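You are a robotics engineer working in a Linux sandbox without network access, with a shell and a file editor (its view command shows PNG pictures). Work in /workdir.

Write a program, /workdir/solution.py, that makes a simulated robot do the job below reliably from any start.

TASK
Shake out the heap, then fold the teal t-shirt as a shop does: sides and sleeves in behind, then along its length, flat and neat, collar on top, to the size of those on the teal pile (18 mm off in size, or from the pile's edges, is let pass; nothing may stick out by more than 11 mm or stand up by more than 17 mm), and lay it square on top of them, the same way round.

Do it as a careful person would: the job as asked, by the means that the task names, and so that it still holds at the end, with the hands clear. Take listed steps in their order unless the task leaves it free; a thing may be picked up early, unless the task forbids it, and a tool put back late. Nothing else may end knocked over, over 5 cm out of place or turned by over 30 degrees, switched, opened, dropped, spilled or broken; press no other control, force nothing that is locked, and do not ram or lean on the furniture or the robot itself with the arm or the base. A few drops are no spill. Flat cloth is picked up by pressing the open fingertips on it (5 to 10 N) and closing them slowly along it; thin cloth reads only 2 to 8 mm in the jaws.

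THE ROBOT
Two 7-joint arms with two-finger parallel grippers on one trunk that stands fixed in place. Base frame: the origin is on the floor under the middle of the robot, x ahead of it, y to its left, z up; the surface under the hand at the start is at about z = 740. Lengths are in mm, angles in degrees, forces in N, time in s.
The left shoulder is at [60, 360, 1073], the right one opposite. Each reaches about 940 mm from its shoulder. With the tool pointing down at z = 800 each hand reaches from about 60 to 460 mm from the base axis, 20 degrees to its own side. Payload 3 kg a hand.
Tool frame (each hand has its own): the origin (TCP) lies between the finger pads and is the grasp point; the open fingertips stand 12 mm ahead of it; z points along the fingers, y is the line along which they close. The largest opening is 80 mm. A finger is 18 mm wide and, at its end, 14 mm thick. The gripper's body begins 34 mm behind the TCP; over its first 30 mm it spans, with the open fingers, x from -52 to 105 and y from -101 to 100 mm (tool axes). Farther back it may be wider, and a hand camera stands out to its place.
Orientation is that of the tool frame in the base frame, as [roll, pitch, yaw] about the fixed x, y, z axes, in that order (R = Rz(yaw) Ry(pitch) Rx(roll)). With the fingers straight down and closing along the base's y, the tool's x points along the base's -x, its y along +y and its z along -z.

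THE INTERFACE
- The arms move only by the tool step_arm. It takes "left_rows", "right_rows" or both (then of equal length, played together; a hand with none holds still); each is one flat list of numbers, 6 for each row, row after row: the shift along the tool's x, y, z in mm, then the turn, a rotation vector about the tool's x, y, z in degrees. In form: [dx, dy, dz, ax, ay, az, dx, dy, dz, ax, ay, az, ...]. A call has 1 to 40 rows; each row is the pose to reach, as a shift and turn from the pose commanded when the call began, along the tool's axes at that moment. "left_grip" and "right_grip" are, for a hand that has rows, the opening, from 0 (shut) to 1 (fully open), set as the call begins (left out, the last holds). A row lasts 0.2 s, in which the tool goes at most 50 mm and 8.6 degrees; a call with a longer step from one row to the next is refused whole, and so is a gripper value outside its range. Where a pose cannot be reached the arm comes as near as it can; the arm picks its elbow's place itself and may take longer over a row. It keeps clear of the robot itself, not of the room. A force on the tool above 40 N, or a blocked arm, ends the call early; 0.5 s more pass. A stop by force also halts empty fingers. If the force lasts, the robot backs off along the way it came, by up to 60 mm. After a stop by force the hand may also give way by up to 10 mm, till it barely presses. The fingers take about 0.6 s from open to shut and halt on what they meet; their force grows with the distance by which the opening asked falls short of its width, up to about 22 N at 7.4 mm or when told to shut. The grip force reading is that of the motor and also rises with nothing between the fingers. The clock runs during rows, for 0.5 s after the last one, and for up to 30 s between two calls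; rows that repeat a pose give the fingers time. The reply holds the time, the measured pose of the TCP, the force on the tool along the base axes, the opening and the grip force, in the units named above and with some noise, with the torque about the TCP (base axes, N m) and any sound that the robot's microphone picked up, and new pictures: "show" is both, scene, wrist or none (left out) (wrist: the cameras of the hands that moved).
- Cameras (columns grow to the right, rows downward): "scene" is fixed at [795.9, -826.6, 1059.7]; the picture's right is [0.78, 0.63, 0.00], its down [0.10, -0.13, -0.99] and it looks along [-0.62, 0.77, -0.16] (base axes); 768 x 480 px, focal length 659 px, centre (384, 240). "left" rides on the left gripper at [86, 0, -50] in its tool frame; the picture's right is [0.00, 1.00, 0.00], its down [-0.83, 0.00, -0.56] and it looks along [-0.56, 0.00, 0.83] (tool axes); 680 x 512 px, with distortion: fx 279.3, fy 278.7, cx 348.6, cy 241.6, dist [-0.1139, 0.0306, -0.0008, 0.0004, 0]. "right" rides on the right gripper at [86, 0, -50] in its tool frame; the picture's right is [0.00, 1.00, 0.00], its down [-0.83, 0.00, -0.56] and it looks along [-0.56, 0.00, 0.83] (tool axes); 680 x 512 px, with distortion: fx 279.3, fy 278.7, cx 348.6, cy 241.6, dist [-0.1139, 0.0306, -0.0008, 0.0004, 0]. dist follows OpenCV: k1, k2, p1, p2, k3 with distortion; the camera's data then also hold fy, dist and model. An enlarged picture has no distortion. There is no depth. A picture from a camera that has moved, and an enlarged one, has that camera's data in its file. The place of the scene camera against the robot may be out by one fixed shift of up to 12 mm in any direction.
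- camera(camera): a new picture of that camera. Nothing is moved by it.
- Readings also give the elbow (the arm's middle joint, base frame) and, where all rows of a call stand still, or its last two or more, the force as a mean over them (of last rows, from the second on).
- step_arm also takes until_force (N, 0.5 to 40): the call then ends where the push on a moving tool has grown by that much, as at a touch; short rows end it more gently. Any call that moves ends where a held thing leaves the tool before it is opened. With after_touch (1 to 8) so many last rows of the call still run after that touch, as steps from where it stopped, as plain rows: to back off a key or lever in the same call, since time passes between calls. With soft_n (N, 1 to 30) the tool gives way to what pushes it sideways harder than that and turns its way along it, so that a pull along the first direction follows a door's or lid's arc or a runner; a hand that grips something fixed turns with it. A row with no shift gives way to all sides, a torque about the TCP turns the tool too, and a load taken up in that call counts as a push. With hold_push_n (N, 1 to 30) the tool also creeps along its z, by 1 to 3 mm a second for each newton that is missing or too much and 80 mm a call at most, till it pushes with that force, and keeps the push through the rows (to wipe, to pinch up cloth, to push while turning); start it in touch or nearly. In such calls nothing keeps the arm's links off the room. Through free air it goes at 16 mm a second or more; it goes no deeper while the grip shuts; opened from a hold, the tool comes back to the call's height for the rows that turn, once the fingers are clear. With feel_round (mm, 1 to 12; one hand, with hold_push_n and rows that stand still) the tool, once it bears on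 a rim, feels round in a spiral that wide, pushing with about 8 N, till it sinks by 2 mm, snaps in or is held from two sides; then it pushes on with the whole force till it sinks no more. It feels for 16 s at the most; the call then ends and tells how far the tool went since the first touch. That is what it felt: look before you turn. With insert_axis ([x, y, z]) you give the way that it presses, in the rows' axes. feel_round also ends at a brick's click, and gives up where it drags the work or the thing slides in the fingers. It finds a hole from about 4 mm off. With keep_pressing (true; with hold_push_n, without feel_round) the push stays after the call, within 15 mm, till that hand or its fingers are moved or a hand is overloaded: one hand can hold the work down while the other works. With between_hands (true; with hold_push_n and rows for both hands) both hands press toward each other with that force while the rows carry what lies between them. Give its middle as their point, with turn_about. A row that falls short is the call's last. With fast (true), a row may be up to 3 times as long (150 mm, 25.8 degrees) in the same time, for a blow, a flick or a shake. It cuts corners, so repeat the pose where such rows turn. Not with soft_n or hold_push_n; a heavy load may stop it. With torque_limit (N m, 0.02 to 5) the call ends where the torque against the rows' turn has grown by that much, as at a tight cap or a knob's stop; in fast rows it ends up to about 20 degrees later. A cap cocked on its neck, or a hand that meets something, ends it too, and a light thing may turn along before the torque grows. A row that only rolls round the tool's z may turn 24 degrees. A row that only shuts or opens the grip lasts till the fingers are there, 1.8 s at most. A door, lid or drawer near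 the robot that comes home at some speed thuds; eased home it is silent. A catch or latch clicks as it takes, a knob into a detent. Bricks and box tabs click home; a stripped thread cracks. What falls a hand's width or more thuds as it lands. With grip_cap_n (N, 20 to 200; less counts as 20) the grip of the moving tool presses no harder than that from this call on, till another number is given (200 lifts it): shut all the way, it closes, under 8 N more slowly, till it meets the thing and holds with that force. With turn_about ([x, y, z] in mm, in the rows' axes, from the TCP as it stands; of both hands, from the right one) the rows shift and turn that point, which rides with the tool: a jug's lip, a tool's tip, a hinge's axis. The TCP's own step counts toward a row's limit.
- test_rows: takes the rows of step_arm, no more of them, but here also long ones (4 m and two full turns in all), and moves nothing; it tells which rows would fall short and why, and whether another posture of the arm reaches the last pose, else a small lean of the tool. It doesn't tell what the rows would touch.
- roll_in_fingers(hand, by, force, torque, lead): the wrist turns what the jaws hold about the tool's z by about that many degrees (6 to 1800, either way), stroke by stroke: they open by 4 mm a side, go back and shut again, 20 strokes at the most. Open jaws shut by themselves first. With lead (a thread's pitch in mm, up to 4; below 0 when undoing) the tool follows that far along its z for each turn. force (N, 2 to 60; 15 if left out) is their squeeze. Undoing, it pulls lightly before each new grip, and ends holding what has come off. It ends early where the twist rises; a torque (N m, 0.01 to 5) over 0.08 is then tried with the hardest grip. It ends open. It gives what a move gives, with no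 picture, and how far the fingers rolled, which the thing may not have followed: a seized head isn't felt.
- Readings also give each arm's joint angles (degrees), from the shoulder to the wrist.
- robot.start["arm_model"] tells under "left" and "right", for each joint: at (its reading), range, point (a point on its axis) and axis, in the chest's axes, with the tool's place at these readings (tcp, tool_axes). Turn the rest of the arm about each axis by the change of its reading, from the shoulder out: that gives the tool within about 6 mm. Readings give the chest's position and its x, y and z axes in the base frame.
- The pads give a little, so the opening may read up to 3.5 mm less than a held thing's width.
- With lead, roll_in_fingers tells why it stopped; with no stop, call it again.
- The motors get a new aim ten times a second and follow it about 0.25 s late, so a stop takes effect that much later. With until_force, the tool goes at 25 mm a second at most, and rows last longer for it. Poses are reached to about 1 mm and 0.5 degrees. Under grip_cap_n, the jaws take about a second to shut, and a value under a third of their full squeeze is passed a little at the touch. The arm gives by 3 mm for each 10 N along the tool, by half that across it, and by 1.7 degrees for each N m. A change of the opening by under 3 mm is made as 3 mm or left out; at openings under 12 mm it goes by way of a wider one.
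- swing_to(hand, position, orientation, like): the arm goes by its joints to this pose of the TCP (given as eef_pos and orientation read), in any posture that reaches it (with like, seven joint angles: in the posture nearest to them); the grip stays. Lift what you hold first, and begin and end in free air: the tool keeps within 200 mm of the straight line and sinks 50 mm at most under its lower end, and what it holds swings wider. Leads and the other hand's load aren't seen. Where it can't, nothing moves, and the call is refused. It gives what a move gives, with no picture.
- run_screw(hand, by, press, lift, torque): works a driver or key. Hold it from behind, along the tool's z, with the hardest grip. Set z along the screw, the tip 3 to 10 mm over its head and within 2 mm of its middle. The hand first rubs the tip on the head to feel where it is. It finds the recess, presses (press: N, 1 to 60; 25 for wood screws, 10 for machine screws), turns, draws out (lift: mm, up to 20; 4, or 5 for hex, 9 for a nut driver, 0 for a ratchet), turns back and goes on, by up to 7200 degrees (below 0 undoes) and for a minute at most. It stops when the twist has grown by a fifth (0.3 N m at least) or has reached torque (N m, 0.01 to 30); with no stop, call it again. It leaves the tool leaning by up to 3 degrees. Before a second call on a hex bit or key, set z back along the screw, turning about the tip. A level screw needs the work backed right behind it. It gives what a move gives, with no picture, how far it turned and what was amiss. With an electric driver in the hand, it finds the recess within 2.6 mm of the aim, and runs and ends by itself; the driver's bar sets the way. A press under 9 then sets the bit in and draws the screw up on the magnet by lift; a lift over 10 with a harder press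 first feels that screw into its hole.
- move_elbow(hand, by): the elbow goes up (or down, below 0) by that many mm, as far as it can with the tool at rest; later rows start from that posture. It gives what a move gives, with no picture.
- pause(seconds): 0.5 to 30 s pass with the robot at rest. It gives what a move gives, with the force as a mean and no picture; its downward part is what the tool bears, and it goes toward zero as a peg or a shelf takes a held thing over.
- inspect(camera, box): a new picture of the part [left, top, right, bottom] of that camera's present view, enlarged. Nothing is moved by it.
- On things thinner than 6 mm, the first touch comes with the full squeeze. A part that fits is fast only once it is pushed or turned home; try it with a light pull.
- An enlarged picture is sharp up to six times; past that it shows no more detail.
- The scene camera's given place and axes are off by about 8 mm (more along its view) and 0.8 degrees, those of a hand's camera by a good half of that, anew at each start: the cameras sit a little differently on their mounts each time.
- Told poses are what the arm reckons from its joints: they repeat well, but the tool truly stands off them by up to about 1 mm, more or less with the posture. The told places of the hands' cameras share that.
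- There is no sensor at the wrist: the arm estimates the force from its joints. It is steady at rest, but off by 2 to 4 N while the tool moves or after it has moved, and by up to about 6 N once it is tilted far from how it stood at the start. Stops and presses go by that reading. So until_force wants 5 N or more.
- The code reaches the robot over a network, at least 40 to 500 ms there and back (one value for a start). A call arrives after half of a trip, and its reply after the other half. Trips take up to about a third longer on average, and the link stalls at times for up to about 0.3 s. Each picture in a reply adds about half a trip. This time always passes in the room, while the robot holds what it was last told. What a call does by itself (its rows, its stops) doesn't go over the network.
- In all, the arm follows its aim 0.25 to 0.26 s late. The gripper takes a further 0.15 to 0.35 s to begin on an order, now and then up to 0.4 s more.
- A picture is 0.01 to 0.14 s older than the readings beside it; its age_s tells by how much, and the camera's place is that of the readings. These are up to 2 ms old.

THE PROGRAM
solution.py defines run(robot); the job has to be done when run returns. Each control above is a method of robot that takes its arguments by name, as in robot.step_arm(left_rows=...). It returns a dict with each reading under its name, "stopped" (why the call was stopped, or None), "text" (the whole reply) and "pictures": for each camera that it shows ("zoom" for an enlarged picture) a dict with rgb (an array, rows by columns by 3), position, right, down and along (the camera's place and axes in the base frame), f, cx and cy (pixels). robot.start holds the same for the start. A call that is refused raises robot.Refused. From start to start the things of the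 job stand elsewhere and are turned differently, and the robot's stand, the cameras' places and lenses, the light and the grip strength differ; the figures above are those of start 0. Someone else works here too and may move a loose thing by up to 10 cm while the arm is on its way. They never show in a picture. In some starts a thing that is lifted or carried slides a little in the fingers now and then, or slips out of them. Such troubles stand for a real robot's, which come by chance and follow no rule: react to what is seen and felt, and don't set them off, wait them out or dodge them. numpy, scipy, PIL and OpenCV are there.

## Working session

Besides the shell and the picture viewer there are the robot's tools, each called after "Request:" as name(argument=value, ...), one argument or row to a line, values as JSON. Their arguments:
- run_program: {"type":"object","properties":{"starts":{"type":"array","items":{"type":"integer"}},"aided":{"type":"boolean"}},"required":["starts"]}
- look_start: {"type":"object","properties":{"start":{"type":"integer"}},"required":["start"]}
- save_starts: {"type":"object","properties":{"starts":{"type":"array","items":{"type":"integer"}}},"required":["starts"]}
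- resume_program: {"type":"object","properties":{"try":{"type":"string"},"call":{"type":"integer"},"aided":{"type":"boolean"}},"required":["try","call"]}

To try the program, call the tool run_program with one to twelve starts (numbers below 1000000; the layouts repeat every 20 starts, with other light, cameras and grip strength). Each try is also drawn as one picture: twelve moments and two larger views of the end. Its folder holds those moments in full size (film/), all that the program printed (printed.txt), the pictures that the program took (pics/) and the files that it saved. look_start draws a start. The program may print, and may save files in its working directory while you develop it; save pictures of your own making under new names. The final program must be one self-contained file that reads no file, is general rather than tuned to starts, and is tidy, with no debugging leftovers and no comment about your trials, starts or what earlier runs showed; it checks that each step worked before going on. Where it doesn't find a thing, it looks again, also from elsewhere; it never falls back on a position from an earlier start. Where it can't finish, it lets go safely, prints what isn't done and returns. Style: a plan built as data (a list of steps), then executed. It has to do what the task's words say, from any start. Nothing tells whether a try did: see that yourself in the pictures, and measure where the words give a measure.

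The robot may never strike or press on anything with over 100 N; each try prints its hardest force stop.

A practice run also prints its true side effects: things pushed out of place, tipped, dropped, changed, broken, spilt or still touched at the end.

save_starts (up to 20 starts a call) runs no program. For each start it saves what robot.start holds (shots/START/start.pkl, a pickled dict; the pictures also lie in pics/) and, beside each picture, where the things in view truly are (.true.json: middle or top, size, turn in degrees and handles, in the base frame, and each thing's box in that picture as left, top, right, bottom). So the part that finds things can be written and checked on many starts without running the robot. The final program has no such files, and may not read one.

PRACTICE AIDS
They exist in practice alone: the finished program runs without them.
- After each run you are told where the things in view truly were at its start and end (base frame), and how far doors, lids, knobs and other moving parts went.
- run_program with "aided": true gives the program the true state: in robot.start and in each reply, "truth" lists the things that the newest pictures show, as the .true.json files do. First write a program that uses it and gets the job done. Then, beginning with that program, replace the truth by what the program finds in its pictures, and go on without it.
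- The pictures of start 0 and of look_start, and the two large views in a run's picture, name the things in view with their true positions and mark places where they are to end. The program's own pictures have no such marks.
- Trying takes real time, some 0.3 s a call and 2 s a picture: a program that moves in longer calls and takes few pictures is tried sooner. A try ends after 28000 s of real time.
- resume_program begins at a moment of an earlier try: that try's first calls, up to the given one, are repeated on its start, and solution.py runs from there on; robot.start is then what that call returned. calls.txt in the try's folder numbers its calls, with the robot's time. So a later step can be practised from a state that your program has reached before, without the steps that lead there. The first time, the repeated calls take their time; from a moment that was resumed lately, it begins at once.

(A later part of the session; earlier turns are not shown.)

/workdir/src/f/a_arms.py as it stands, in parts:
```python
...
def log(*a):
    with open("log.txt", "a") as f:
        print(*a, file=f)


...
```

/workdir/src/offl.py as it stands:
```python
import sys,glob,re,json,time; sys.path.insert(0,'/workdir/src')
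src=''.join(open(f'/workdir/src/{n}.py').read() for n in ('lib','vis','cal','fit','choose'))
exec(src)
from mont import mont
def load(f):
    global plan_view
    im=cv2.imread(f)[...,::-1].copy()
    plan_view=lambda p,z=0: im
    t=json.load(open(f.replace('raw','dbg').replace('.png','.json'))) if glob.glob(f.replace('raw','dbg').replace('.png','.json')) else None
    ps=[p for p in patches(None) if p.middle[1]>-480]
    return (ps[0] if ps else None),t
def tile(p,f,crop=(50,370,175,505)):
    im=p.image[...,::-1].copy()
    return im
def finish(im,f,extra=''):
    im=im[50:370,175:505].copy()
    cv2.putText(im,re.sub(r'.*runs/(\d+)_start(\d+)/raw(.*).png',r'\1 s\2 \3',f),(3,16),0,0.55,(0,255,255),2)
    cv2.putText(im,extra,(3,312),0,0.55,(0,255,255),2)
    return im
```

```bash
cd /workdir; NAME=smooth python3 src/final.py 016 0 1 2 3 4 5 6 7 9 13 14 17; python3 src/res.py 016 | cut -c1-330; nproc; free -g
```

```text
0 s -120.0 115.0 t -115.0 109.0 top 815.0 mid [-11, -5] N [105, -27] own [[104, 54], [120, -56], [3, 37], [46, 0]] corners [[-116, 98, 789], [-119, -108, 799], [117, -111, 788], [99, 113, 773]]
1 s -121.0 115.0 t -106.0 116.0 top 812.0 mid [-11, 2] N [102, -4] own [[119, 93], [112, -39], [23, 39], [9, -45]] corners [[-117, -94, 798], [111, -99, 779], [112, 118, 773], [-117, 97, 793]]
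2 s -128.0 120.0 t -103.0 113.0 top 815.0 mid [-16, 1] N [111, 4] own [[101, 56], [103, -54], [10, 39], [32, -45]] corners [[-116, 99, 805], [-124, -98, 800], [101, -106, 791], [89, 119, 782]]
3 s -121.0 117.0 t -110.0 120.0 top 814.0 mid [-12, 0] N [104, 2] own [[115, 83], [115, -47], [31, 34], [12, -43]] corners [[-118, 96, 795], [-116, -100, 793], [115, -101, 790], [108, 110, 783]]
4 s -126.0 118.0 t -110.0 103.0 top 811.0 mid [-16, 0] N [96, 1] own [[121, 48], [113, -37], [23, 43], [26, -52]] corners [[-121, 92, 793], [-124, -89, 799], [111, -99, 794], [112, 106, 788]]
5 s -124.0 113.0 t -110.0 106.0 top 818.0 mid [-18, -2] N [102, -4] own [[115, 59], [100, -64], [-9, 19], [-15, -5]] corners [[-120, 101, 787], [-119, -104, 788], [93, -93, 795], [112, 110, 786]]
6 s -125.0 117.0 t -110.0 116.0 top 811.0 mid [-15, 4] N [96, 4] own [[114, 83], [120, -71], [18, 31], [34, -40]] corners [[-128, 87, 794], [-116, -100, 793], [119, -102, 792], [105, 119, 763]]
7 s -127.0 113.0 t -113.0 111.0 top 812.0 mid [-17, 0] N [93, 6] own [[118, 76], [111, -38], [32, 23], [19, -48]] corners [[-122, 93, 793], [-123, -93, 788], [107, -105, 777], [111, 115, 777]]
9 s -132.0 109.0 t -95.0 108.0 top 813.0 mid [-23, 4] N [85, -3] own [[105, 56], [108, -22], [1, 38], [20, -16]] corners [[-134, 96, 793], [-125, -100, 791], [107, -93, 785], [98, 108, 779]]
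13 s -126.0 108.0 t -112.0 102.0 top 811.0 mid [-17, -5] N [94, -12] own [[106, 34], [110, -47], [1, 35], [15, -42]] corners [[-124, 91, 794], [-123, -97, 791], [111, -109, 784], [107, 104, 782]]
14 s -124.0 121.0 t -109.0 113.0 top 817.0 mid [-15, 1] N [96, -1] own [[103, 88], [125, -68], [10, 33], [31, -21]] corners [[-122, 95, 788], [-113, -104, 793], [116, -106, 779], [100, 119, 787]]
17 s -126.0 123.0 t -107.0 105.0 top 811.0 mid [-15, 0] N [98, 0] own [[105, 38], [124, -55], [18, 45], [26, -3]] corners [[-123, 96, 789], [-114, -102, 791], [119, -98, 792], [109, 97, 784]]
== 016_start0 {'half': (90, 103), 'hem_depth': 24, 'lay_step': 25, 'tuck': 0}
     foldside D=34 z=785 | foldlength D=57 z=777 | laid D=112 z=817 | smooth D=112 z=815 | done D=112 z=815
     diagonal | #41 pinch:11 stopped in row 1 (left hand): the force on the tool passed its limit a | sleeves | hem | MISSED edge | MISSED edge | STRIP [539.  33.] -179.4 477 195 | PACKET [403.  32.] -179.8 241 203 0.94 | OUTLINE laid [-10.4, 2.2, -2.1, 6.3] | OUTLINE smooth [-10.5, 2.4, 1.5, 6.6]
== 016_start1 {'half': (85, 105), 'hem_depth': 24, 'lay_step': 48, 'tuck': 0}
     foldside D=11 z=781 | foldlength D=24 z=778 | laid D=131 z=819 | smooth D=132 z=812 | done D=133 z=812
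     diagonal | hem | STRIP [530.  17.] -173.4 476 190 | PACKET [384.  -0.] -173.2 250 194 0.94 | OUTLINE laid [-8.6, 12.4, -3.2, -5.2] | OUTLINE smooth [-8.6, 10.6, 0.7, -3.4]
== 016_start2 {'half': (93, 101), 'hem_depth': 24, 'lay_step': 25, 'tuck': 108}
     foldside D=33 z=769 | foldlength D=41 z=779 | laid D=111 z=824 | pre D=110 z=815 | smooth D=110 z=815 | done D=110 z=816
     diagonal | sleeves | hem | STRIP [533.  12.] 177.7 478 194 | PACKET [397.  18.] 175.4 245 200 0.96 | OUTLINE laid [-2.4, 5.5, 4.1, -6.0] | OUTLINE smooth [-2.5, 5.7, 5.7, -5.7]
== 016_start3 {'half': (90, 103), 'hem_depth': 33, 'lay_step': 48, 'tuck': 108}
     foldside D=23 z=774 | foldlength D=39 z=775 | laid D=134 z=819 | pre D=134 z=813 | smooth D=130 z=814 | done D=130 z=813
     diagonal | sleeves | hem | STRIP [525.  22.] -178.2 482 193 | PACKET [385.  15.] -178.0 252 197 0.95 | OUTLINE laid [-7.0, 16.3, -2.3, 3.7] | OUTLINE smooth [-6.9, 13.9, 1.3, 0.2] | FAILED pat it flat the shirt's edges lie [-7.0, 14.0, 1.0, 0.0] mm outside the pile's
== 016_start4 {'half': (85, 105), 'hem_depth': 33, 'lay_step': 25, 'tuck': 113}
     foldside D=8 z=774 | foldlength D=76 z=781 | laid D=85 z=819 | pre D=85 z=811 | smooth D=85 z=811 | done D=84 z=811
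     diagonal | #41 pinch:6 stopped in row 3 (left hand): the force on the tool passed its limit a | sleeves | hem | STRIP [528.  18.] 179.4 483 187 | PACKET [389.  15.] 179.4 250 193 0.94 | OUTLINE laid [-4.8, -1.4, 0.6, 0.1] | OUTLINE smooth [-4.8, -2.5, 4.3, 0.4]
== 016_start5 {'half': (93, 101), 'hem_depth': 33, 'lay_step': 48, 'tuck': 113}
     foldside D=40 z=784 | foldlength D=60 z=778 | laid D=122 z=823 | pre D=123 z=818 | smooth D=123 z=818 | done D=123 z=818
     diagonal | sleeves | sleeves | hem | STRIP [532.  19.] 179.4 478 200 | PACKET [389.  18.] -179.7 248 207 0.93 | OUTLINE laid [-10.5, -0.4, 1.2, 1.9] | OUTLINE smooth [-10.4, -0.7, 3.4, 1.5]
== 016_start6 {'half': (90, 103), 'hem_depth': 24, 'lay_step': 25, 'tuck': 0}
     foldside D=29 z=777 | foldlength D=37 z=785 | laid D=154 z=818 | smooth D=154 z=811 | done D=153 z=811
     #23 pinch:11 stopped in row 1 (left hand): the force on the tool passed its limit a | diagonalP | sleevesP | hemP | cuff | sleeves | hem | STRIP [539.  11.] 179.2 479 191 | PACKET [390.  18.] 178.8 249 198 0.95 | OUTLINE laid [-5.9, 9.6, -1.8, -0.6] | OUTLINE smooth [-5.9, 9.8, 2.9, 0.8]
== 016_start7 {'half': (85, 105), 'hem_depth': 24, 'lay_step': 48, 'tuck': 0}
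     foldside D=11 z=776 | foldlength D=51 z=780 | laid D=113 z=816 | smooth D=114 z=812 | done D=115 z=812
     diagonal | sleeves | hem | STRIP [529.  11.] 178.9 475 187 | PACKET [381.  12.] 179.5 249 194 0.94 | OUTLINE laid [-8.5, 3.8, 0.2, 3.1] | OUTLINE smooth [-8.4, 5.4, 4.6, 3.2]
== 016_start9 {'half': (90, 103), 'hem_depth': 33, 'lay_step': 48, 'tuck': 108}
     foldside D=28 z=776 | foldlength D=28 z=782 | laid D=78 z=821 | pre D=78 z=813 | smooth D=78 z=813 | done D=77 z=813
     diagonalP | sleevesP | hemP | cuff | sleeves | hem | MISSED edge | MISSED edge | STRIP [532.  16.] 178.4 480 190 | PACKET [390.  19.] 177.7 249 193 0.96 | OUTLINE laid [-7.5, -5.3, -1.9, -7.2] | OUTLINE smooth [-7.4, -5.4, 1.6, -8.9]
== 016_start13 {'half': (85, 105), 'hem_depth': 24, 'lay_step': 48, 'tuck': 0}
     foldside D=19 z=772 | foldlength D=16 z=775 | laid D=81 z=817 | smooth D=81 z=811 | done D=81 z=811
     diagonal | sleeves | hem | STRIP [541.  17.] 179.0 480 189 | PACKET [397.  22.] 178.6 246 194 0.95 | OUTLINE laid [-14.7, -6.5, 2.8, 4.2] | OUTLINE smooth [-14.7, -5.7, 5.1, 4.2]
== 016_start14 {'half': (93, 101), 'hem_depth': 24, 'lay_step': 25, 'tuck': 108}
     foldside D=49 z=771 | foldlength D=68 z=780 | laid D=160 z=822 | pre D=162 z=815 | smooth D=158 z=817 | done D=160 z=817
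     diagonalP | sleevesP | hemP | cuff | sleeves | hem | STRIP [536.  22.] -176.4 473 196 | PACKET [397.  17.] -177.5 247 203 0.93 | OUTLINE laid [-2.9, 11.4, -3.0, -3.1] | OUTLINE smooth [-3.0, 5.7, 3.3, 0.4]
== 016_start17 {'half': (93, 101), 'hem_depth': 33, 'lay_step': 48, 'tuck': 113}
     foldside D=32 z=776 | foldlength D=42 z=776 | laid D=96 z=816 | pre D=95 z=811 | smooth D=96 z=811 | done D=95 z=811
     diagonalP | tip | sleeves | tip | sleeves | hem | MISSED edge | STRIP [528.  22.] 177.9 479 198 | PACKET [381.  29.] 177.9 257 198 0.94 | OUTLINE laid [-0.7, -0.5, 0.3, -1.8] | OUTLINE smooth [1.1, -0.9, 3.3, -1.5]
2
               total        used        free      shared  buff/cache   available
Mem:               3           0           3           0           0           3
Swap:              0           0           0
```

View /workdir/tmp/m.png

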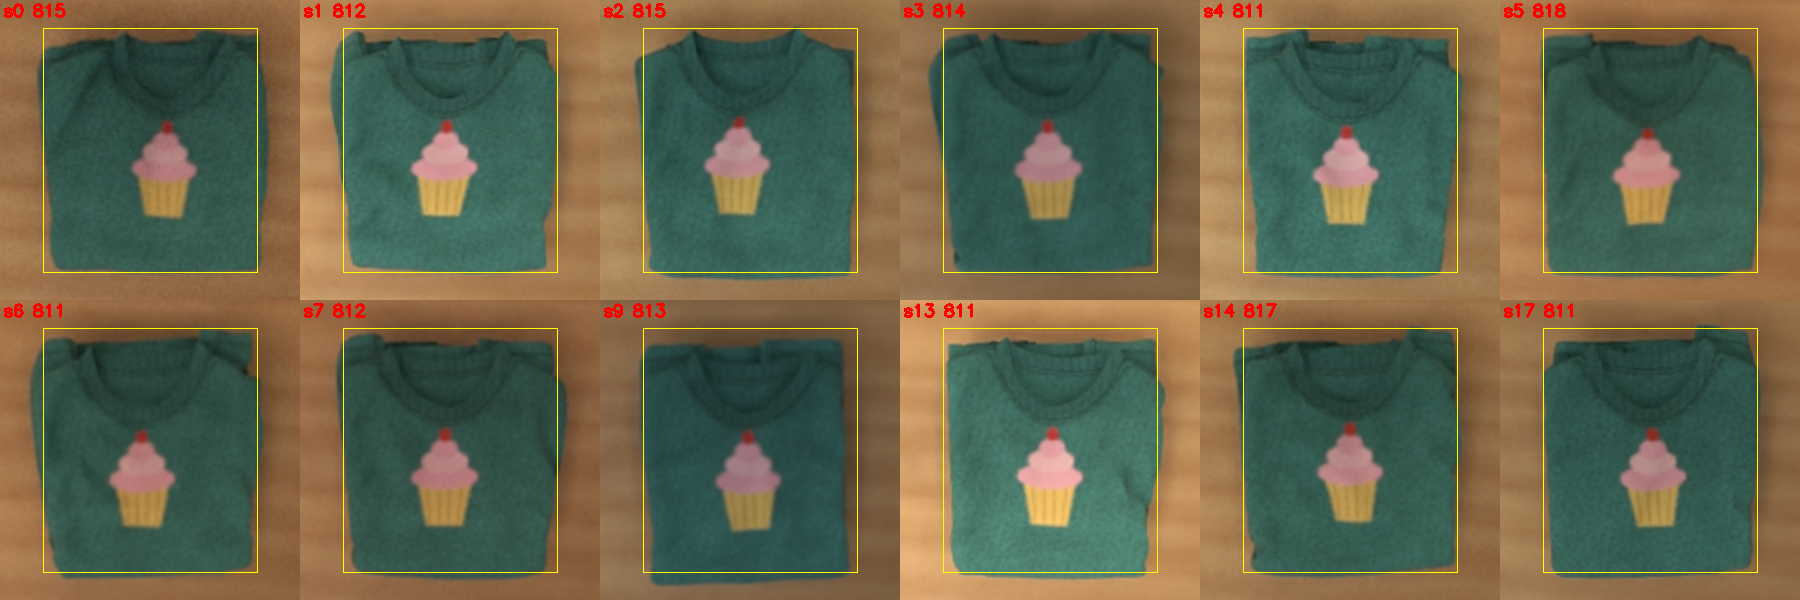

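```bash
cd /workdir; for s in 0 4 6; do echo "== $s"; grep -B7 -A8 'passed its limit' runs/016_start$s/log.txt | cut -c1-330; done
```

```text
== 0
   next sleeves [[468.0, -28.0], [732.0, 300.0]]
#39 pinch:5  t=122.8 wall=815 stop=None
   l p=[725.5, 285.7, 765.0] err=1.5/0.1 F=[-0.3, 0.6, 0.3] w=47.5 q=[-7, 48, 15, 96, -18, 38, -101]
   r p=[480.1, -20.3, 763.6] err=0.8/0.2 F=[-0.7, 3.5, 0.8] w=48.1 q=[28, 32, 9, 127, -13, 22, 15]
#40 pinch:6  t=124.6 wall=827 stop=None
   l p=[724.6, 286.8, 753.3] err=3.7/0.2 F=[-2.6, 0.0, 8.4] w=47.9 q=[-7, 49, 14, 96, -18, 37, -100]
   r p=[481.7, -20.3, 756.1] err=1.5/0.4 F=[-0.3, 0.9, 6.7] w=48.1 q=[29, 33, 8, 126, -13, 21, 16]
#41 pinch:11  t=126.0 wall=839 stop=stopped in row 1 (left hand): the force on the tool passed its limit at 40 N (the readings are from after the stop); the commanded pose is now the measured one
   l p=[724.9, 286.8, 753.8] err=2.2/0.2 F=[0.3, -0.6, 0.2] w=18.5 q=[-7, 49, 14, 96, -18, 37, -100]
   r p=[482.2, -20.6, 756.9] err=2.2/0.6 F=[-0.3, 2.2, 2.0] w=35.3 q=[30, 33, 8, 126, -14, 21, 16]
#42 pinch:13  t=128.8 wall=864 stop=None
   l p=[725.3, 286.6, 753.8] err=0.7/0.1 F=[-0.5, -0.5, 0.0] w=4.6 q=[-7, 49, 14, 96, -18, 37, -100]
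   r p=[481.7, -20.2, 756.7] err=0.3/0.6 F=[-1.1, 3.0, 3.2] w=4.6 q=[30, 33, 8, 126, -14, 21, 16]
#43 spread:13  t=133.3 wall=907 stop=None
   l p=[430.5, 213.9, 1209.2] err=1.4/0.3 F=[1.1, -0.7, -1.3] w=4.4 q=[-6, -32, 21, 127, 11, 83, -68]
   r p=[429.0, -164.6, 1208.9] err=1.5/0.2 F=[-0.7, 3.1, -1.3] w=4.4 q=[20, -26, 6, 125, 3, 81, -46]
== 4
   r p=[470.2, 24.8, 1330.5] err=0.6/0.2 F=[-0.4, 0.7, -0.3] w=79.7 q=[33, 21, 8, 49, 9, 123, 45]
STATE diagonal area 118324.0 w333-475 m5.6 L315 r231,300 False print False
   misfit 12
   next sleeves [[382.0, -110.0], [712.0, 300.0]]
#40 pinch:5  t=117.5 wall=944 stop=None
   l p=[700.2, 290.5, 766.4] err=2.4/0.4 F=[-0.1, 0.3, -0.3] w=47.5 q=[-6, 44, 12, 104, -15, 34, -127]
   r p=[392.6, -98.5, 763.1] err=2.2/0.4 F=[-0.8, 0.0, -0.2] w=47.5 q=[34, 22, 3, 149, -5, 9, 1]
#41 pinch:6  t=118.6 wall=953 stop=stopped in row 3 (left hand): the force on the tool passed its limit at 40 N (the readings are from after the stop); the commanded pose is now the measured one
   l p=[699.0, 291.9, 752.9] err=4.3/0.1 F=[1.0, 0.5, 1.5] w=47.5 q=[-6, 45, 12, 103, -16, 33, -127]
   r p=[393.3, -99.9, 754.8] err=2.2/0.3 F=[-1.1, -0.2, 1.6] w=47.5 q=[34, 23, 2, 149, -5, 8, 1]
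#42 pinch:9  t=119.4 wall=960 stop=None
   l p=[699.0, 291.9, 754.2] err=0.1/0.1 F=[1.0, 0.4, 1.0] w=47.5 q=[-6, 45, 12, 103, -16, 33, -127]
#43 pinch:11  t=122.2 wall=987 stop=None
   l p=[699.0, 292.0, 754.4] err=0.2/0.1 F=[0.9, 0.2, 1.0] w=4.8 q=[-6, 45, 12, 103, -16, 33, -127]
   r p=[393.4, -99.9, 755.3] err=0.5/0.2 F=[-0.6, -1.1, 1.5] w=3.8 q=[35, 23, 2, 149, -5, 8, 2]
#44 spread:13  t=125.5 wall=1032 stop=None
== 6
#19 take_tail:7  t=54.7 wall=315 stop=None
   r p=[478.5, -380.3, 789.8] err=1.5/0.2 F=[0.7, 0.1, -0.2] w=6.6 q=[3, 16, -4, 151, 6, 13, -7]
   l p=[479.4, 149.4, 1300.3] err=0.9/0.3 F=[-1.0, 1.3, -0.3] w=80.0 q=[17, -3, 6, 86, 7, 112, 25]
#21 pinch:5  t=59.4 wall=381 stop=None
   l p=[555.2, -146.6, 763.9] err=1.2/0.1 F=[-0.5, 0.2, 1.1] w=48.0 q=[55, 53, -11, 85, 13, 43, 111]
#22 pinch:6  t=60.8 wall=401 stop=None
   l p=[554.3, -147.3, 754.0] err=3.0/0.1 F=[-0.5, 0.7, -0.1] w=48.0 q=[55, 55, -11, 84, 13, 43, 111]
#23 pinch:11  t=62.1 wall=421 stop=stopped in row 1 (left hand): the force on the tool passed its limit at 40 N (the readings are from after the stop); the commanded pose is now the measured one
   l p=[555.3, -148.3, 752.0] err=2.4/0.1 F=[-0.9, 1.2, 0.7] w=3.5 q=[55, 55, -11, 84, 13, 43, 111]
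#24 pinch:13  t=63.5 wall=442 stop=None
   l p=[554.2, -146.9, 754.3] err=0.5/0.1 F=[-0.6, 1.0, -1.0] w=3.5 q=[55, 54, -11, 84, 13, 42, 111]
#25 let_go:1  t=66.5 wall=476 stop=None
   r p=[478.4, -380.2, 859.7] err=0.7/0.1 F=[0.9, -0.6, -0.4] w=80.0 q=[5, 3, -7, 153, 1, 24, -4]
#26 take_tail:4  t=71.3 wall=526 stop=None
   r p=[399.7, -480.2, 1150.1] err=0.4/0.2 F=[1.3, -0.1, 1.0] w=80.0 q=[-4, -37, -12, 141, -8, 76, -12]
   l p=[429.2, -48.9, 1348.9] err=1.7/0.4 F=[0.3, 1.2, -0.4] w=3.4 q=[53, 5, -5, 70, 0, 104, 48]
```

```bash
cd /workdir; python3 - <<'E'
import re,glob,numpy as np
# heights and forces after touch (pinch:6) and after shut (pinch:11)
rows=[]
for d in sorted(glob.glob('runs/016_start*')):
    L=open(d+'/log.txt').read().split('\n')
    cur=None
    for i,l in enumerate(L):
        m=re.match(r'#(\d+) (\S+) .*t=(\S+) wall',l)
        if m: cur=(int(m[1]),m[2],float(m[3])); continue
        m=re.match(r'   ([lr]) p=(\[.*?\]) err=\S+ F=(\[.*?\]) w=(\S+)',l)
        if m and cur and cur[1].startswith('pinch:'):
            rows.append((d[-2:],cur[0],cur[1],m[1],eval(m[2]),eval(m[3]),float(m[4]),cur[2]))
import collections
T=[r for r in rows if r[2]=='pinch:6' and r[6]>45]
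for r in T:
    nxt=[q for q in rows if q[0]==r[0] and q[3]==r[3] and r[1]<q[1]<=r[1]+2 and q[2]!='pinch:5']
    prev=[q for q in rows if q[0]==r[0] and q[3]==r[3] and q[1]==r[1]-1]
    print(r[0],r[1],r[3],'hoverF',prev[0][5][2] if prev else None,'z',r[4][2],'F',r[5][2],'|',[(q[2][6:],q[4][2],q[5][2],q[6]) for q in nxt])
E
```

```text
t0 22 l hoverF 0.4 z 755.9 F 5.8 | [('11', 756.1, 5.3, 4.0)]
t0 29 r hoverF -0.2 z 755.4 F 7.0 | [('11', 755.5, 6.6, 5.0)]
t0 40 l hoverF 0.3 z 753.3 F 8.4 | [('11', 753.8, 0.2, 18.5), ('13', 753.8, 0.0, 4.6)]
t0 40 r hoverF 0.8 z 756.1 F 6.7 | [('11', 756.9, 2.0, 35.3), ('13', 756.7, 3.2, 4.6)]
t1 22 l hoverF 2.0 z 755.5 F 1.7 | [('11', 754.5, 5.8, 5.5)]
t1 29 r hoverF 0.3 z 754.9 F 4.8 | [('11', 755.1, 6.0, 5.4)]
13 22 l hoverF 0.1 z 754.7 F 6.3 | [('11', 755.0, 6.3, 5.1)]
13 29 r hoverF 1.3 z 754.8 F 5.9 | [('11', 754.9, 5.9, 5.4)]
13 40 l hoverF -0.4 z 752.4 F 4.4 | [('9', 752.4, 1.0, 48.0), ('11', 752.5, 1.0, 2.2)]
13 40 r hoverF 0.8 z 754.9 F 4.6 | [('11', 755.0, 3.5, 3.8)]
14 22 l hoverF 0.6 z 752.0 F 7.1 | [('9', 752.0, 2.3, 47.9), ('11', 752.2, 3.5, 3.5)]
14 30 r hoverF 1.5 z 756.9 F 2.6 | [('11', 755.7, 6.1, 6.3)]
14 42 l hoverF -0.1 z 752.0 F 6.6 | [('9', 752.3, 0.9, 48.0), ('11', 752.5, 0.2, 3.6)]
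14 42 r hoverF 0.4 z 754.5 F 5.3 | [('11', 754.6, 5.3, 3.6)]
14 66 l hoverF -0.7 z 754.3 F 5.1 | [('11', 754.6, 5.1, 4.8)]
14 72 r hoverF 1.4 z 756.3 F 2.4 | [('11', 755.6, 4.6, 3.2)]
14 84 l hoverF -2.0 z 754.2 F 7.1 | [('11', 754.4, 6.0, 5.0)]
14 84 r hoverF 1.2 z 755.3 F 1.9 | [('11', 754.8, 6.2, 3.2)]
17 22 l hoverF 2.1 z 756.5 F 3.1 | [('11', 756.3, 5.6, 6.6)]
17 29 r hoverF -0.8 z 755.2 F 3.8 | [('11', 754.9, 5.1, 5.3)]
17 40 l hoverF 1.9 z 755.8 F 2.9 | [('11', 754.9, 4.6, 4.4)]
17 47 r hoverF -1.6 z 754.4 F 6.6 | [('11', 754.4, 5.3, 2.9)]
17 55 l hoverF 0.5 z 755.7 F 5.3 | [('11', 755.5, 7.5, 6.6)]
17 66 l hoverF 0.2 z 752.9 F 4.4 | [('9', 753.8, 1.7, 47.5), ('11', 753.9, 2.1, 2.0)]
17 66 r hoverF -2.7 z 754.9 F 6.8 | [('11', 754.9, 5.5, 5.5)]
17 78 r hoverF -1.2 z 755.1 F 4.4 | [('11', 755.2, 5.6, 4.8)]
17 85 l hoverF 1.0 z 753.9 F 4.9 | [('11', 753.9, 5.3, 4.6)]
17 93 r hoverF -2.1 z 753.3 F 7.7 | [('11', 753.3, 6.2, 3.5)]
17 105 l hoverF 0.4 z 753.1 F 4.3 | [('9', 753.1, 2.8, 47.7), ('11', 753.3, 0.6, 3.3)]
17 105 r hoverF -1.7 z 754.1 F 5.1 | [('11', 754.2, 5.0, 4.0)]
t2 21 l hoverF -0.2 z 754.8 F 5.4 | [('11', 755.1, 5.3, 3.4)]
t2 28 r hoverF 0.1 z 753.8 F 7.1 | [('11', 753.9, 4.9, 3.1)]
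t2 39 l hoverF -0.1 z 754.9 F 4.2 | [('11', 754.9, 4.4, 3.7)]
t2 39 r hoverF 0.3 z 754.8 F 7.5 | [('11', 755.0, 5.1, 4.1)]
t3 22 l hoverF 1.4 z 754.7 F 2.5 | [('11', 754.4, 6.1, 6.0)]
t3 29 r hoverF 4.4 z 758.2 F 2.8 | [('11', 754.3, 5.0, 5.9)]
t3 41 l hoverF -0.9 z 752.4 F 7.2 | [('9', 752.9, 0.0, 48.0), ('11', 753.2, 0.0, 4.3)]
t3 41 r hoverF 1.0 z 756.5 F 3.9 | [('11', 756.9, 4.1, 2.7)]
t4 21 l hoverF -0.6 z 754.2 F 7.8 | [('11', 754.4, 6.1, 5.8)]
t4 29 r hoverF 0.2 z 754.4 F 5.4 | [('11', 754.4, 6.3, 4.8)]
t4 41 l hoverF -0.3 z 752.9 F 1.5 | [('9', 754.2, 1.0, 47.5), ('11', 754.4, 1.0, 4.8)]
t4 41 r hoverF -0.2 z 754.8 F 1.6 | [('11', 755.3, 1.5, 3.8)]
t5 22 l hoverF -0.9 z 751.7 F 6.1 | [('9', 753.4, 0.2, 48.0), ('11', 753.6, 0.6, 3.8)]
t5 30 r hoverF 1.3 z 757.5 F 2.1 | [('11', 754.9, 7.5, 4.3)]
t5 42 l hoverF -1.2 z 752.0 F 1.3 | [('9', 752.8, -0.5, 48.0), ('11', 753.3, -0.1, 3.6)]
t5 42 r hoverF 1.1 z 753.1 F 1.5 | [('9', 755.1, 1.9, 47.8), ('11', 755.2, 2.1, 5.0)]
t5 54 l hoverF -0.3 z 751.8 F 3.0 | [('9', 752.5, 0.5, 48.0), ('11', 752.8, 0.2, 3.6)]
t5 54 r hoverF -1.0 z 752.3 F 7.9 | [('9', 752.4, 1.2, 48.0), ('11', 752.5, 0.4, 5.0)]
t6 22 l hoverF 1.1 z 754.0 F -0.1 | [('11', 752.0, 0.7, 3.5), ('13', 754.3, -1.0, 3.5)]
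t6 30 r hoverF 1.3 z 755.0 F 4.7 | [('11', 755.0, 4.6, 4.6)]
t6 42 l hoverF -0.3 z 753.7 F 6.1 | [('11', 753.8, 6.0, 4.0)]
t6 42 r hoverF -0.6 z 755.1 F 6.1 | [('11', 755.1, 5.6, 3.5)]
t6 65 l hoverF -0.4 z 753.6 F 5.1 | [('11', 753.5, 6.3, 4.2)]
t6 71 r hoverF 0.2 z 756.3 F 3.9 | [('11', 756.1, 7.0, 4.5)]
t6 83 l hoverF -0.6 z 752.1 F 4.1 | [('9', 753.0, 0.1, 47.7), ('11', 753.1, -0.1, 3.7)]
t6 83 r hoverF 1.0 z 755.9 F 1.9 | [('11', 756.2, 1.3, 4.0)]
t7 22 l hoverF 0.2 z 752.9 F 3.6 | [('9', 753.7, 1.9, 48.1), ('11', 754.0, 2.1, 4.4)]
t7 30 r hoverF 1.7 z 755.3 F 2.4 | [('11', 754.3, 6.3, 5.5)]
t7 42 l hoverF -0.7 z 754.7 F 5.0 | [('11', 754.9, 3.9, 4.8)]
t7 42 r hoverF 0.6 z 754.8 F 4.1 | [('11', 754.5, 6.9, 3.7)]
t9 21 l hoverF 2.5 z 754.9 F 0.9 | [('11', 752.5, 6.2, 3.7)]
t9 28 r hoverF 1.1 z 756.1 F 3.6 | [('11', 755.8, 7.3, 5.9)]
t9 40 l hoverF 0.8 z 752.4 F 6.9 | [('9', 752.4, 1.6, 47.4), ('11', 752.4, 1.6, 3.7)]
t9 40 r hoverF 0.2 z 755.0 F 4.2 | [('11', 754.9, 3.3, 4.1)]
t9 63 l hoverF -0.2 z 754.3 F 5.6 | [('11', 754.7, 4.9, 4.1)]
t9 70 r hoverF 0.6 z 754.8 F 6.8 | [('11', 754.8, 6.0, 4.4)]
t9 82 l hoverF -0.1 z 756.8 F 5.5 | [('11', 755.7, 7.2, 7.4)]
t9 82 r hoverF 0.2 z 754.9 F 3.5 | [('11', 754.5, 7.8, 4.1)]
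```

```bash
cd /workdir; ls -lt src | head -60; ls runs | sed 's/_start.*//' | uniq -c; ls runs/016_start0; cat runs/016_start0/printed.txt | head -30
```

```text
total 232
-rw-r--r-- 1 agent agent  1169 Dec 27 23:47 cuffs.py
-rw-r--r-- 1 agent agent  1235 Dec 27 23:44 res.py
-rw-r--r-- 1 agent agent  6930 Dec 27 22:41 mock.py
drwxr-xr-x 2 agent agent  4096 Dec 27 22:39 f
-rw-r--r-- 1 agent agent   594 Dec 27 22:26 splay.py
-rw-r--r-- 1 agent agent   786 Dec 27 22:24 sides.py
-rw-r--r-- 1 agent agent   649 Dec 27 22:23 twist.py
-rw-r--r-- 1 agent agent  1480 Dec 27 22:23 final.py
-rw-r--r-- 1 agent agent 23487 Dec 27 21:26 e11.py
-rw-r--r-- 1 agent agent  7950 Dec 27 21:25 lib.py
-rw-r--r-- 1 agent agent   902 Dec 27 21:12 summ.py
-rw-r--r-- 1 agent agent 25496 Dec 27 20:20 e10.py
-rw-r--r-- 1 agent agent  1053 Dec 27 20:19 choose.py
-rw-r--r-- 1 agent agent 25625 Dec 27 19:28 e9.py
-rw-r--r-- 1 agent agent  3370 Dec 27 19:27 cal.py
-rw-r--r-- 1 agent agent  8530 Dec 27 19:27 vis.py
-rw-r--r-- 1 agent agent  5044 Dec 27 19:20 fit.py
-rw-r--r-- 1 agent agent   846 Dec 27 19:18 offl.py
-rw-r--r-- 1 agent agent  4291 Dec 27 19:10 e8.py
-rw-r--r-- 1 agent agent   329 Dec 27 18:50 e7.py
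-rw-r--r-- 1 agent agent   807 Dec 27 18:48 strip.py
-rw-r--r-- 1 agent agent 18776 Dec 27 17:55 e5.py
-rw-r--r-- 1 agent agent  1501 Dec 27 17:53 e6.py
-rw-r--r-- 1 agent agent   573 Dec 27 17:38 variant.py
-rw-r--r-- 1 agent agent   967 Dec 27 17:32 e4.py
-rw-r--r-- 1 agent agent  4074 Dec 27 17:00 e3.py
-rw-r--r-- 1 agent agent   882 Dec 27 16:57 mont.py
-rw-r--r-- 1 agent agent  1681 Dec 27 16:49 e2.py
-rw-r--r-- 1 agent agent  1566 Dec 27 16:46 kin.py
-rw-r--r-- 1 agent agent  1468 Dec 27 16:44 view.py
-rw-r--r-- 1 agent agent   730 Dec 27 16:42 e1.py
      1 002
      1 003
      2 004
      6 005
     12 006
      6 007
      1 008
     12 009
      1 010
      1 011
     12 012
     12 013
     12 014
     12 015
     12 016
calls.txt
dbg00_shakeout.json
dbg00_shakeout.png
dbg01_tail.json
dbg01_tail.png
dbg02_tail.json
dbg02_tail.png
dbg03_layout.json
dbg03_layout.png
dbg04_layout.json
dbg04_layout.png
dbg05_layout.json
dbg05_layout.png
dbg06_foldside.json
dbg06_foldside.png
dbg07_foldside.json
dbg07_foldside.png
dbg08_foldlength.json
dbg08_foldlength.png
dbg09_laid.json
dbg09_laid.png
dbg10_smooth.json
dbg10_smooth.png
dbg11_done.json
dbg11_done.png
film
film.png
log.txt
pics
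printed.txt
raw00_shakeout.png
raw01_tail.png
raw02_tail.png
raw03_layout.png
raw04_layout.png
raw05_layout.png
raw06_foldside.png
raw07_foldside.png
raw08_foldlength.png
raw09_laid.png
raw10_smooth.png
raw11_done.png
solution.py
the shirt lies folded on the pile
```

```bash
cd /workdir; cat src/e6.py src/e7.py src/e8.py | cut -c1-200; grep -n "^def \|^    def " src/e5.py src/e9.py | head -80; cat src/splay.py
```

```text
def run(robot):
    A = Arms(robot)
    PARK = {h: ((380, 420 * SIDE[h], 1100), down(-30 * SIDE[h])) for h in HANDS}
    def go(*a, **k):
        try:
            A.move(*a, **k)
        except Trouble as e:
            log("TROUBLE", e)
    for s in (1, -1):
        go({"right": ((470, 25, 1330), down(0, -17)), "left": PARK["left"]}, tag="look")
        far = "left" if s == 1 else "right"
        near = other(far)
        go({far: [((676, 25 + s * 255, 840), down(0)), ((676, 25 + s * 255, 765), down(0))], near: [((331, 25 + s * 170, 840), down(0)), ((331, 25 + s * 170, 765), down(0))]}, tag="hover", show="both"
        go({far: ((676, 25 + s * 105, 880), down(0)), near: ((331, 25 + s * 105, 800), down(0))}, tag="up", show="both")
        go({far: ((676, 25 - s * 55, 765), down(0)), near: ((331, 25 + s * 35, 765), down(0))}, tag="down", show="both")
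        go({h: (A.cmd[h][0] + (0, 0, 70), None) for h in HANDS}, tag="rise")
    go({"right": ((470, 25, 1330), down(0, -17)), "left": PARK["left"]}, tag="look")
    for x, z in ((320, 840), (320, 765), (550, 940), (785, 780), (785, 850)):
        go({h: ((x, 25 + SIDE[h] * 84, z), down(-90 * SIDE[h])) for h in HANDS}, tag="length", show="scene")
    go({"right": ((470, 25, 1330), down(0, -17)), "left": PARK["left"]}, tag="look")
    for x, z in ((430, 1290), (215, 1290), (225, 1180), (330, 1140), (750, 765), (750, 850)):
        go({h: ((x, 25 + SIDE[h] * 120, z), down(-90 * SIDE[h])) for h in HANDS}, tag="edge", show="scene")


def run(robot):
    import os
    log("begin", time.strftime("%H:%M:%S"), os.getcwd(), os.path.exists("/workdir/src"), os.cpu_count(), list(robot.start.keys()))
    A = Arms(robot)
    for k in range(10):
        A.move({"left": ((440, 460 - 20 * (k % 2), 1080), None)}, show="wrist")
    log("end", time.strftime("%H:%M:%S"))


def run(robot):
    k = layout(robot)
    A = Arms(robot)
    A.note(robot.start)
    PARK = {h: ((440, 460 * SIDE[h], 1080), down(-30 * SIDE[h])) for h in HANDS}
    mid = (25, 0)[k % 2]
    A.move({"right": ((450, -250, 1080), down(0)), "left": PARK["left"]})

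    def clearance(s, slant, pitch, yaw):
        far, near = ("left", "right") if s == 1 else ("right", "left")
        log("=== side", s, "slant", slant, "pitch", pitch, "yaw", yaw, "mid", mid)
        try:
            Rn = lean(down(yaw * s, pitch), (0, s), slant)
            A.move({far: ((760, mid + s * 160, 900), down(0)), near: ((400, mid - s * 100, 950), Rn)}, tag="pre")
            A.move({far: ((760, mid + s * 160, 860), None), near: ((400, mid + s * 250, 860), Rn)}, tag="hover")
            A.move({far: ((760, mid + s * 160, 765), None), near: ((400, mid + s * 250, 765), Rn)}, tag="down")
            arc = np.linspace(0, np.pi, 13)[1:]
            g = {far: [((760, mid + s * (105 + 55 * np.cos(a)), 765 + 45 * np.sin(a)), None) for a in arc],
                 near: [((400, mid + s * (105 + 145 * np.cos(a)), 765 + 115 * np.sin(a)), None) for a in arc]}
            for i in range(0, 12, 3):
                A.move({h: v[i:i + 3] for h, v in g.items()}, tag="arc", show="scene" if i == 3 and s == 1 else "none")
            A.move({h: (A.cmd[h][0] + (0, 0, 120), None) for h in HANDS}, tag="up")
        except Trouble as e:
            log("TROUBLE", e)
            A.cmd = {h: A.pose(h) for h in HANDS}
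        try:
            A.move({near: ((440, -s * 300, 1080), down(0))}, tag="back")
            A.move({far: ((440, s * 300, 1080), down(0))}, tag="back")
        except Trouble as e:
            log("TROUBLE", e)

    slant, pitch, yaw = [(0, 0, 0), (12, 0, 0), (20, 0, 0), (0, -20, 0), (12, -20, 0), (0, 0, 30)][k // 2 % 6]
    clearance(1, slant, pitch, yaw)
    A.move({"left": PARK["left"]})

    def boxes(name):
        c = vec(A.boxes[0][0])
        A.move({"right": [(at(A.cmd["right"][0], max(A.cmd["right"][0][2], 900)), None), ((c[0] + 50, c[1], 1150), down(0, -25))]}, hold=1, tag="look")
        A.picture("right")
        log("BOXES", name, A.boxes)
        upper = max(A.boxes, key=lambda b: b[0][2])
        lower = min(A.boxes, key=lambda b: b[0][2])
        return vec(lower[0][:2]), lower[1]

    def push(c, th, s, length, turn, slip, slant, z):
        n = s * left_of(toward(th))
        def pose(c, th, gap):
            n = s * left_of(toward(th))
            return at(c - n * (107.5 + gap), z), lean(down(90 + th), n, slant)
        gap = 9 * np.cos(np.radians(slant)) + 12 * np.sin(np.radians(slant))
        p, R = pose(c, th, gap + 25)
        A.move({"right": [(at(p, 900), R), (p, R)]}, grip={"right": 1}, tag="beside")
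        way = [pose(c, th, gap)]
        for i in range(20):
            th += turn / 20
            c = c + length / 20 * s * left_of(toward(th + slip))
            way.append(pose(c, th, gap))
        log("AIM", c.round(), round(th, 1))
        A.boxes = [(list(at(c, 771)), th, 0)]
        A.move({"right": way}, step=16, tag="push", show="wrist")
        A.boxes = [(list(at(c, 771)), th, 0)]
        A.move({"right": pose(c, th, gap + 25)}, tag="off")

    A.move({"right": ((500, -500, 1250), down(0, -20))})
    A.picture("right")
    heap = A.truth["centre"]
    A.move({"right": [(at(heap, 950), down(0)), (at(heap, 810), down(0))]}, tag="heap")
    A.move({"right": (None, None)}, grip={"right": 0}, tag="shut")
    A.move({"left": ((400, 640, 1150), down(0))})
    A.move({"right": [(at(heap, 1050), None), ((450, 100, 1050), None), ((450, 300, 830), None)]}, tag="away")
    A.move({"right": [(None, None)] * 3 + [((450, 100, 1000), None)]}, grip={"right": 1}, tag="drop")
    c, th = boxes("start")
    push(c, th, 1, 120, 0, 0, 0, 759)
    c, th = boxes("straight")
    sign = -1 if th > 0 else 1
    turn, slip = [(15, 0), (30, 0), (45, 0), (0, 12), (0, 22), (30, -15), (45, -20), (30, 12), (0, -18), (60, -25), (20, 10), (20, -10)][k % 12]
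    log("TURN", sign * turn, "SLIP", sign * slip)
    push(c, th, 1, 250, sign * turn, sign * slip, 0, 759)
    c, th = boxes("curve")
    push(c, th, -1, 250, -sign * turn, sign * slip, 30, 758)
    c, th = boxes("back")
    push(c, th, -1, 60, 0, 0, 0, 778)
    c, th = boxes("upper only")
src/e5.py:11:def closing(direction, near):
src/e5.py:17:    def __init__(self, robot, V):
src/e5.py:22:    def survey(self):
src/e5.py:35:    def measure_pile(self):
src/e5.py:43:    def shirt_in(self, pic, z=TABLE + 4):
src/e5.py:49:    def look(self, name, z=TABLE + 4, where=(470, MID, 1330)):
src/e5.py:61:    def untwist(self, h):
src/e5.py:72:    def pinch(self, grasps, opening=48.0, follow=None, top=TABLE):
src/e5.py:86:    def pinch_edges(self, edges, near, depth, slant=0.0, top=TABLE):
src/e5.py:99:    def pinch_tips(self, shirt, tips, inset=15):
src/e5.py:108:    def let_go(self, hands, wipe=None, opening=0.35, **kw):
src/e5.py:117:    def clear(self):
src/e5.py:130:    def shake(self, hands):
src/e5.py:135:    def drag_out(self, h):
src/e5.py:148:    def spread(self, span, hang, end=FAR, edge=False, wipe=None, mirror=False):
src/e5.py:177:    def shake_out(self):
src/e5.py:190:    def diagonal(self, shirt, h, tip, tails):
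src/e5.py:201:    def lay_out(self):
src/e5.py:259:    def fold(self, edges, near, line, inward, depth, slant, rest):
src/e5.py:273:    def fold_side(self, s):
src/e5.py:293:    def fold_length(self):
src/e5.py:303:    def transfer(self):
src/e5.py:340:def run(robot):
src/e9.py:14:def closing(direction, near):
src/e9.py:19:def by_hand(points):
src/e9.py:23:def course(start, end):
src/e9.py:31:def sharpest(way):
src/e9.py:36:    def __init__(self, robot, V):
src/e9.py:41:    def survey(self):
src/e9.py:53:    def measure_pile(self, name="pile", z=775):
src/e9.py:64:    def shirt_in(self, pic, z=TABLE + 4):
src/e9.py:70:    def look(self, name, z=TABLE + 4, where=(470, MID, 1330), side=None):
src/e9.py:82:    def untwist(self):
src/e9.py:95:    def holding(self, hands):
src/e9.py:99:    def pinch(self, grasps, opening=48.0, follow=None, top=TABLE):
src/e9.py:114:    def pinch_edges(self, edges, near, depth, slant=0.0, top=TABLE):
src/e9.py:126:    def pinch_tips(self, shirt, tips, inset=15):
src/e9.py:135:    def let_go(self, hands, opening=80.0, wipe=None, **kw):
src/e9.py:145:    def clear(self):
src/e9.py:158:    def shake(self, hands):
src/e9.py:164:    def take_tail(self, h):
src/e9.py:176:    def spread(self, span, hang, end, shake=True, edge=False, release=(48, 0), pitch=0):
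src/e9.py:204:    def by_diagonal(self, h, tails):
src/e9.py:212:    def by_hem(self, shirt, corners):
src/e9.py:228:    def draw_sleeves(self, shirt, body):
src/e9.py:237:    def cuff(self, shirt, body, h):
src/e9.py:241:    def shake_out(self):
src/e9.py:256:    def lay_out(self):
src/e9.py:296:    def turn_over(self, lines, inward, near, rest, slant, release):
src/e9.py:310:    def fold_side(self, far):
src/e9.py:332:    def fold_length(self):
src/e9.py:347:    def push_pile(self, way, s, slant):
src/e9.py:362:    def fetch_pile(self):
src/e9.py:390:    def transfer(self):
src/e9.py:424:    def inspect_pile(self, name):
src/e9.py:439:    def smooth(self):
src/e9.py:455:    def return_pile(self):
src/e9.py:465:def run(robot):
import sys,glob,json,re,numpy as np
run=sys.argv[1]
for s in sys.argv[2:]:
    L=open(f'runs/{run}_start{s}/log.txt').read(); out=[]
    for n in ('strip','packet','laid','done'):
        f=sorted(glob.glob(f'runs/{run}_start{s}/dbg*_{n}.json'))
        if f:
            t=json.load(open(f[-1])); c=np.array(t['own_corners']); out.append(f"{n} D={np.linalg.norm(c[0,:2]-c[1,:2]):.0f} top={t['top_z']:.0f}")
    w=re.findall(r'#\d+ shut .*\n   . .*?w=(\S+) .*\n   . .*?w=(\S+) ',L.split('STRIP')[-1])
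    print(s,re.search(r"'half': (\(.*?\))",L)[1] if "'half'" in L else '',' | '.join(out),w)
```

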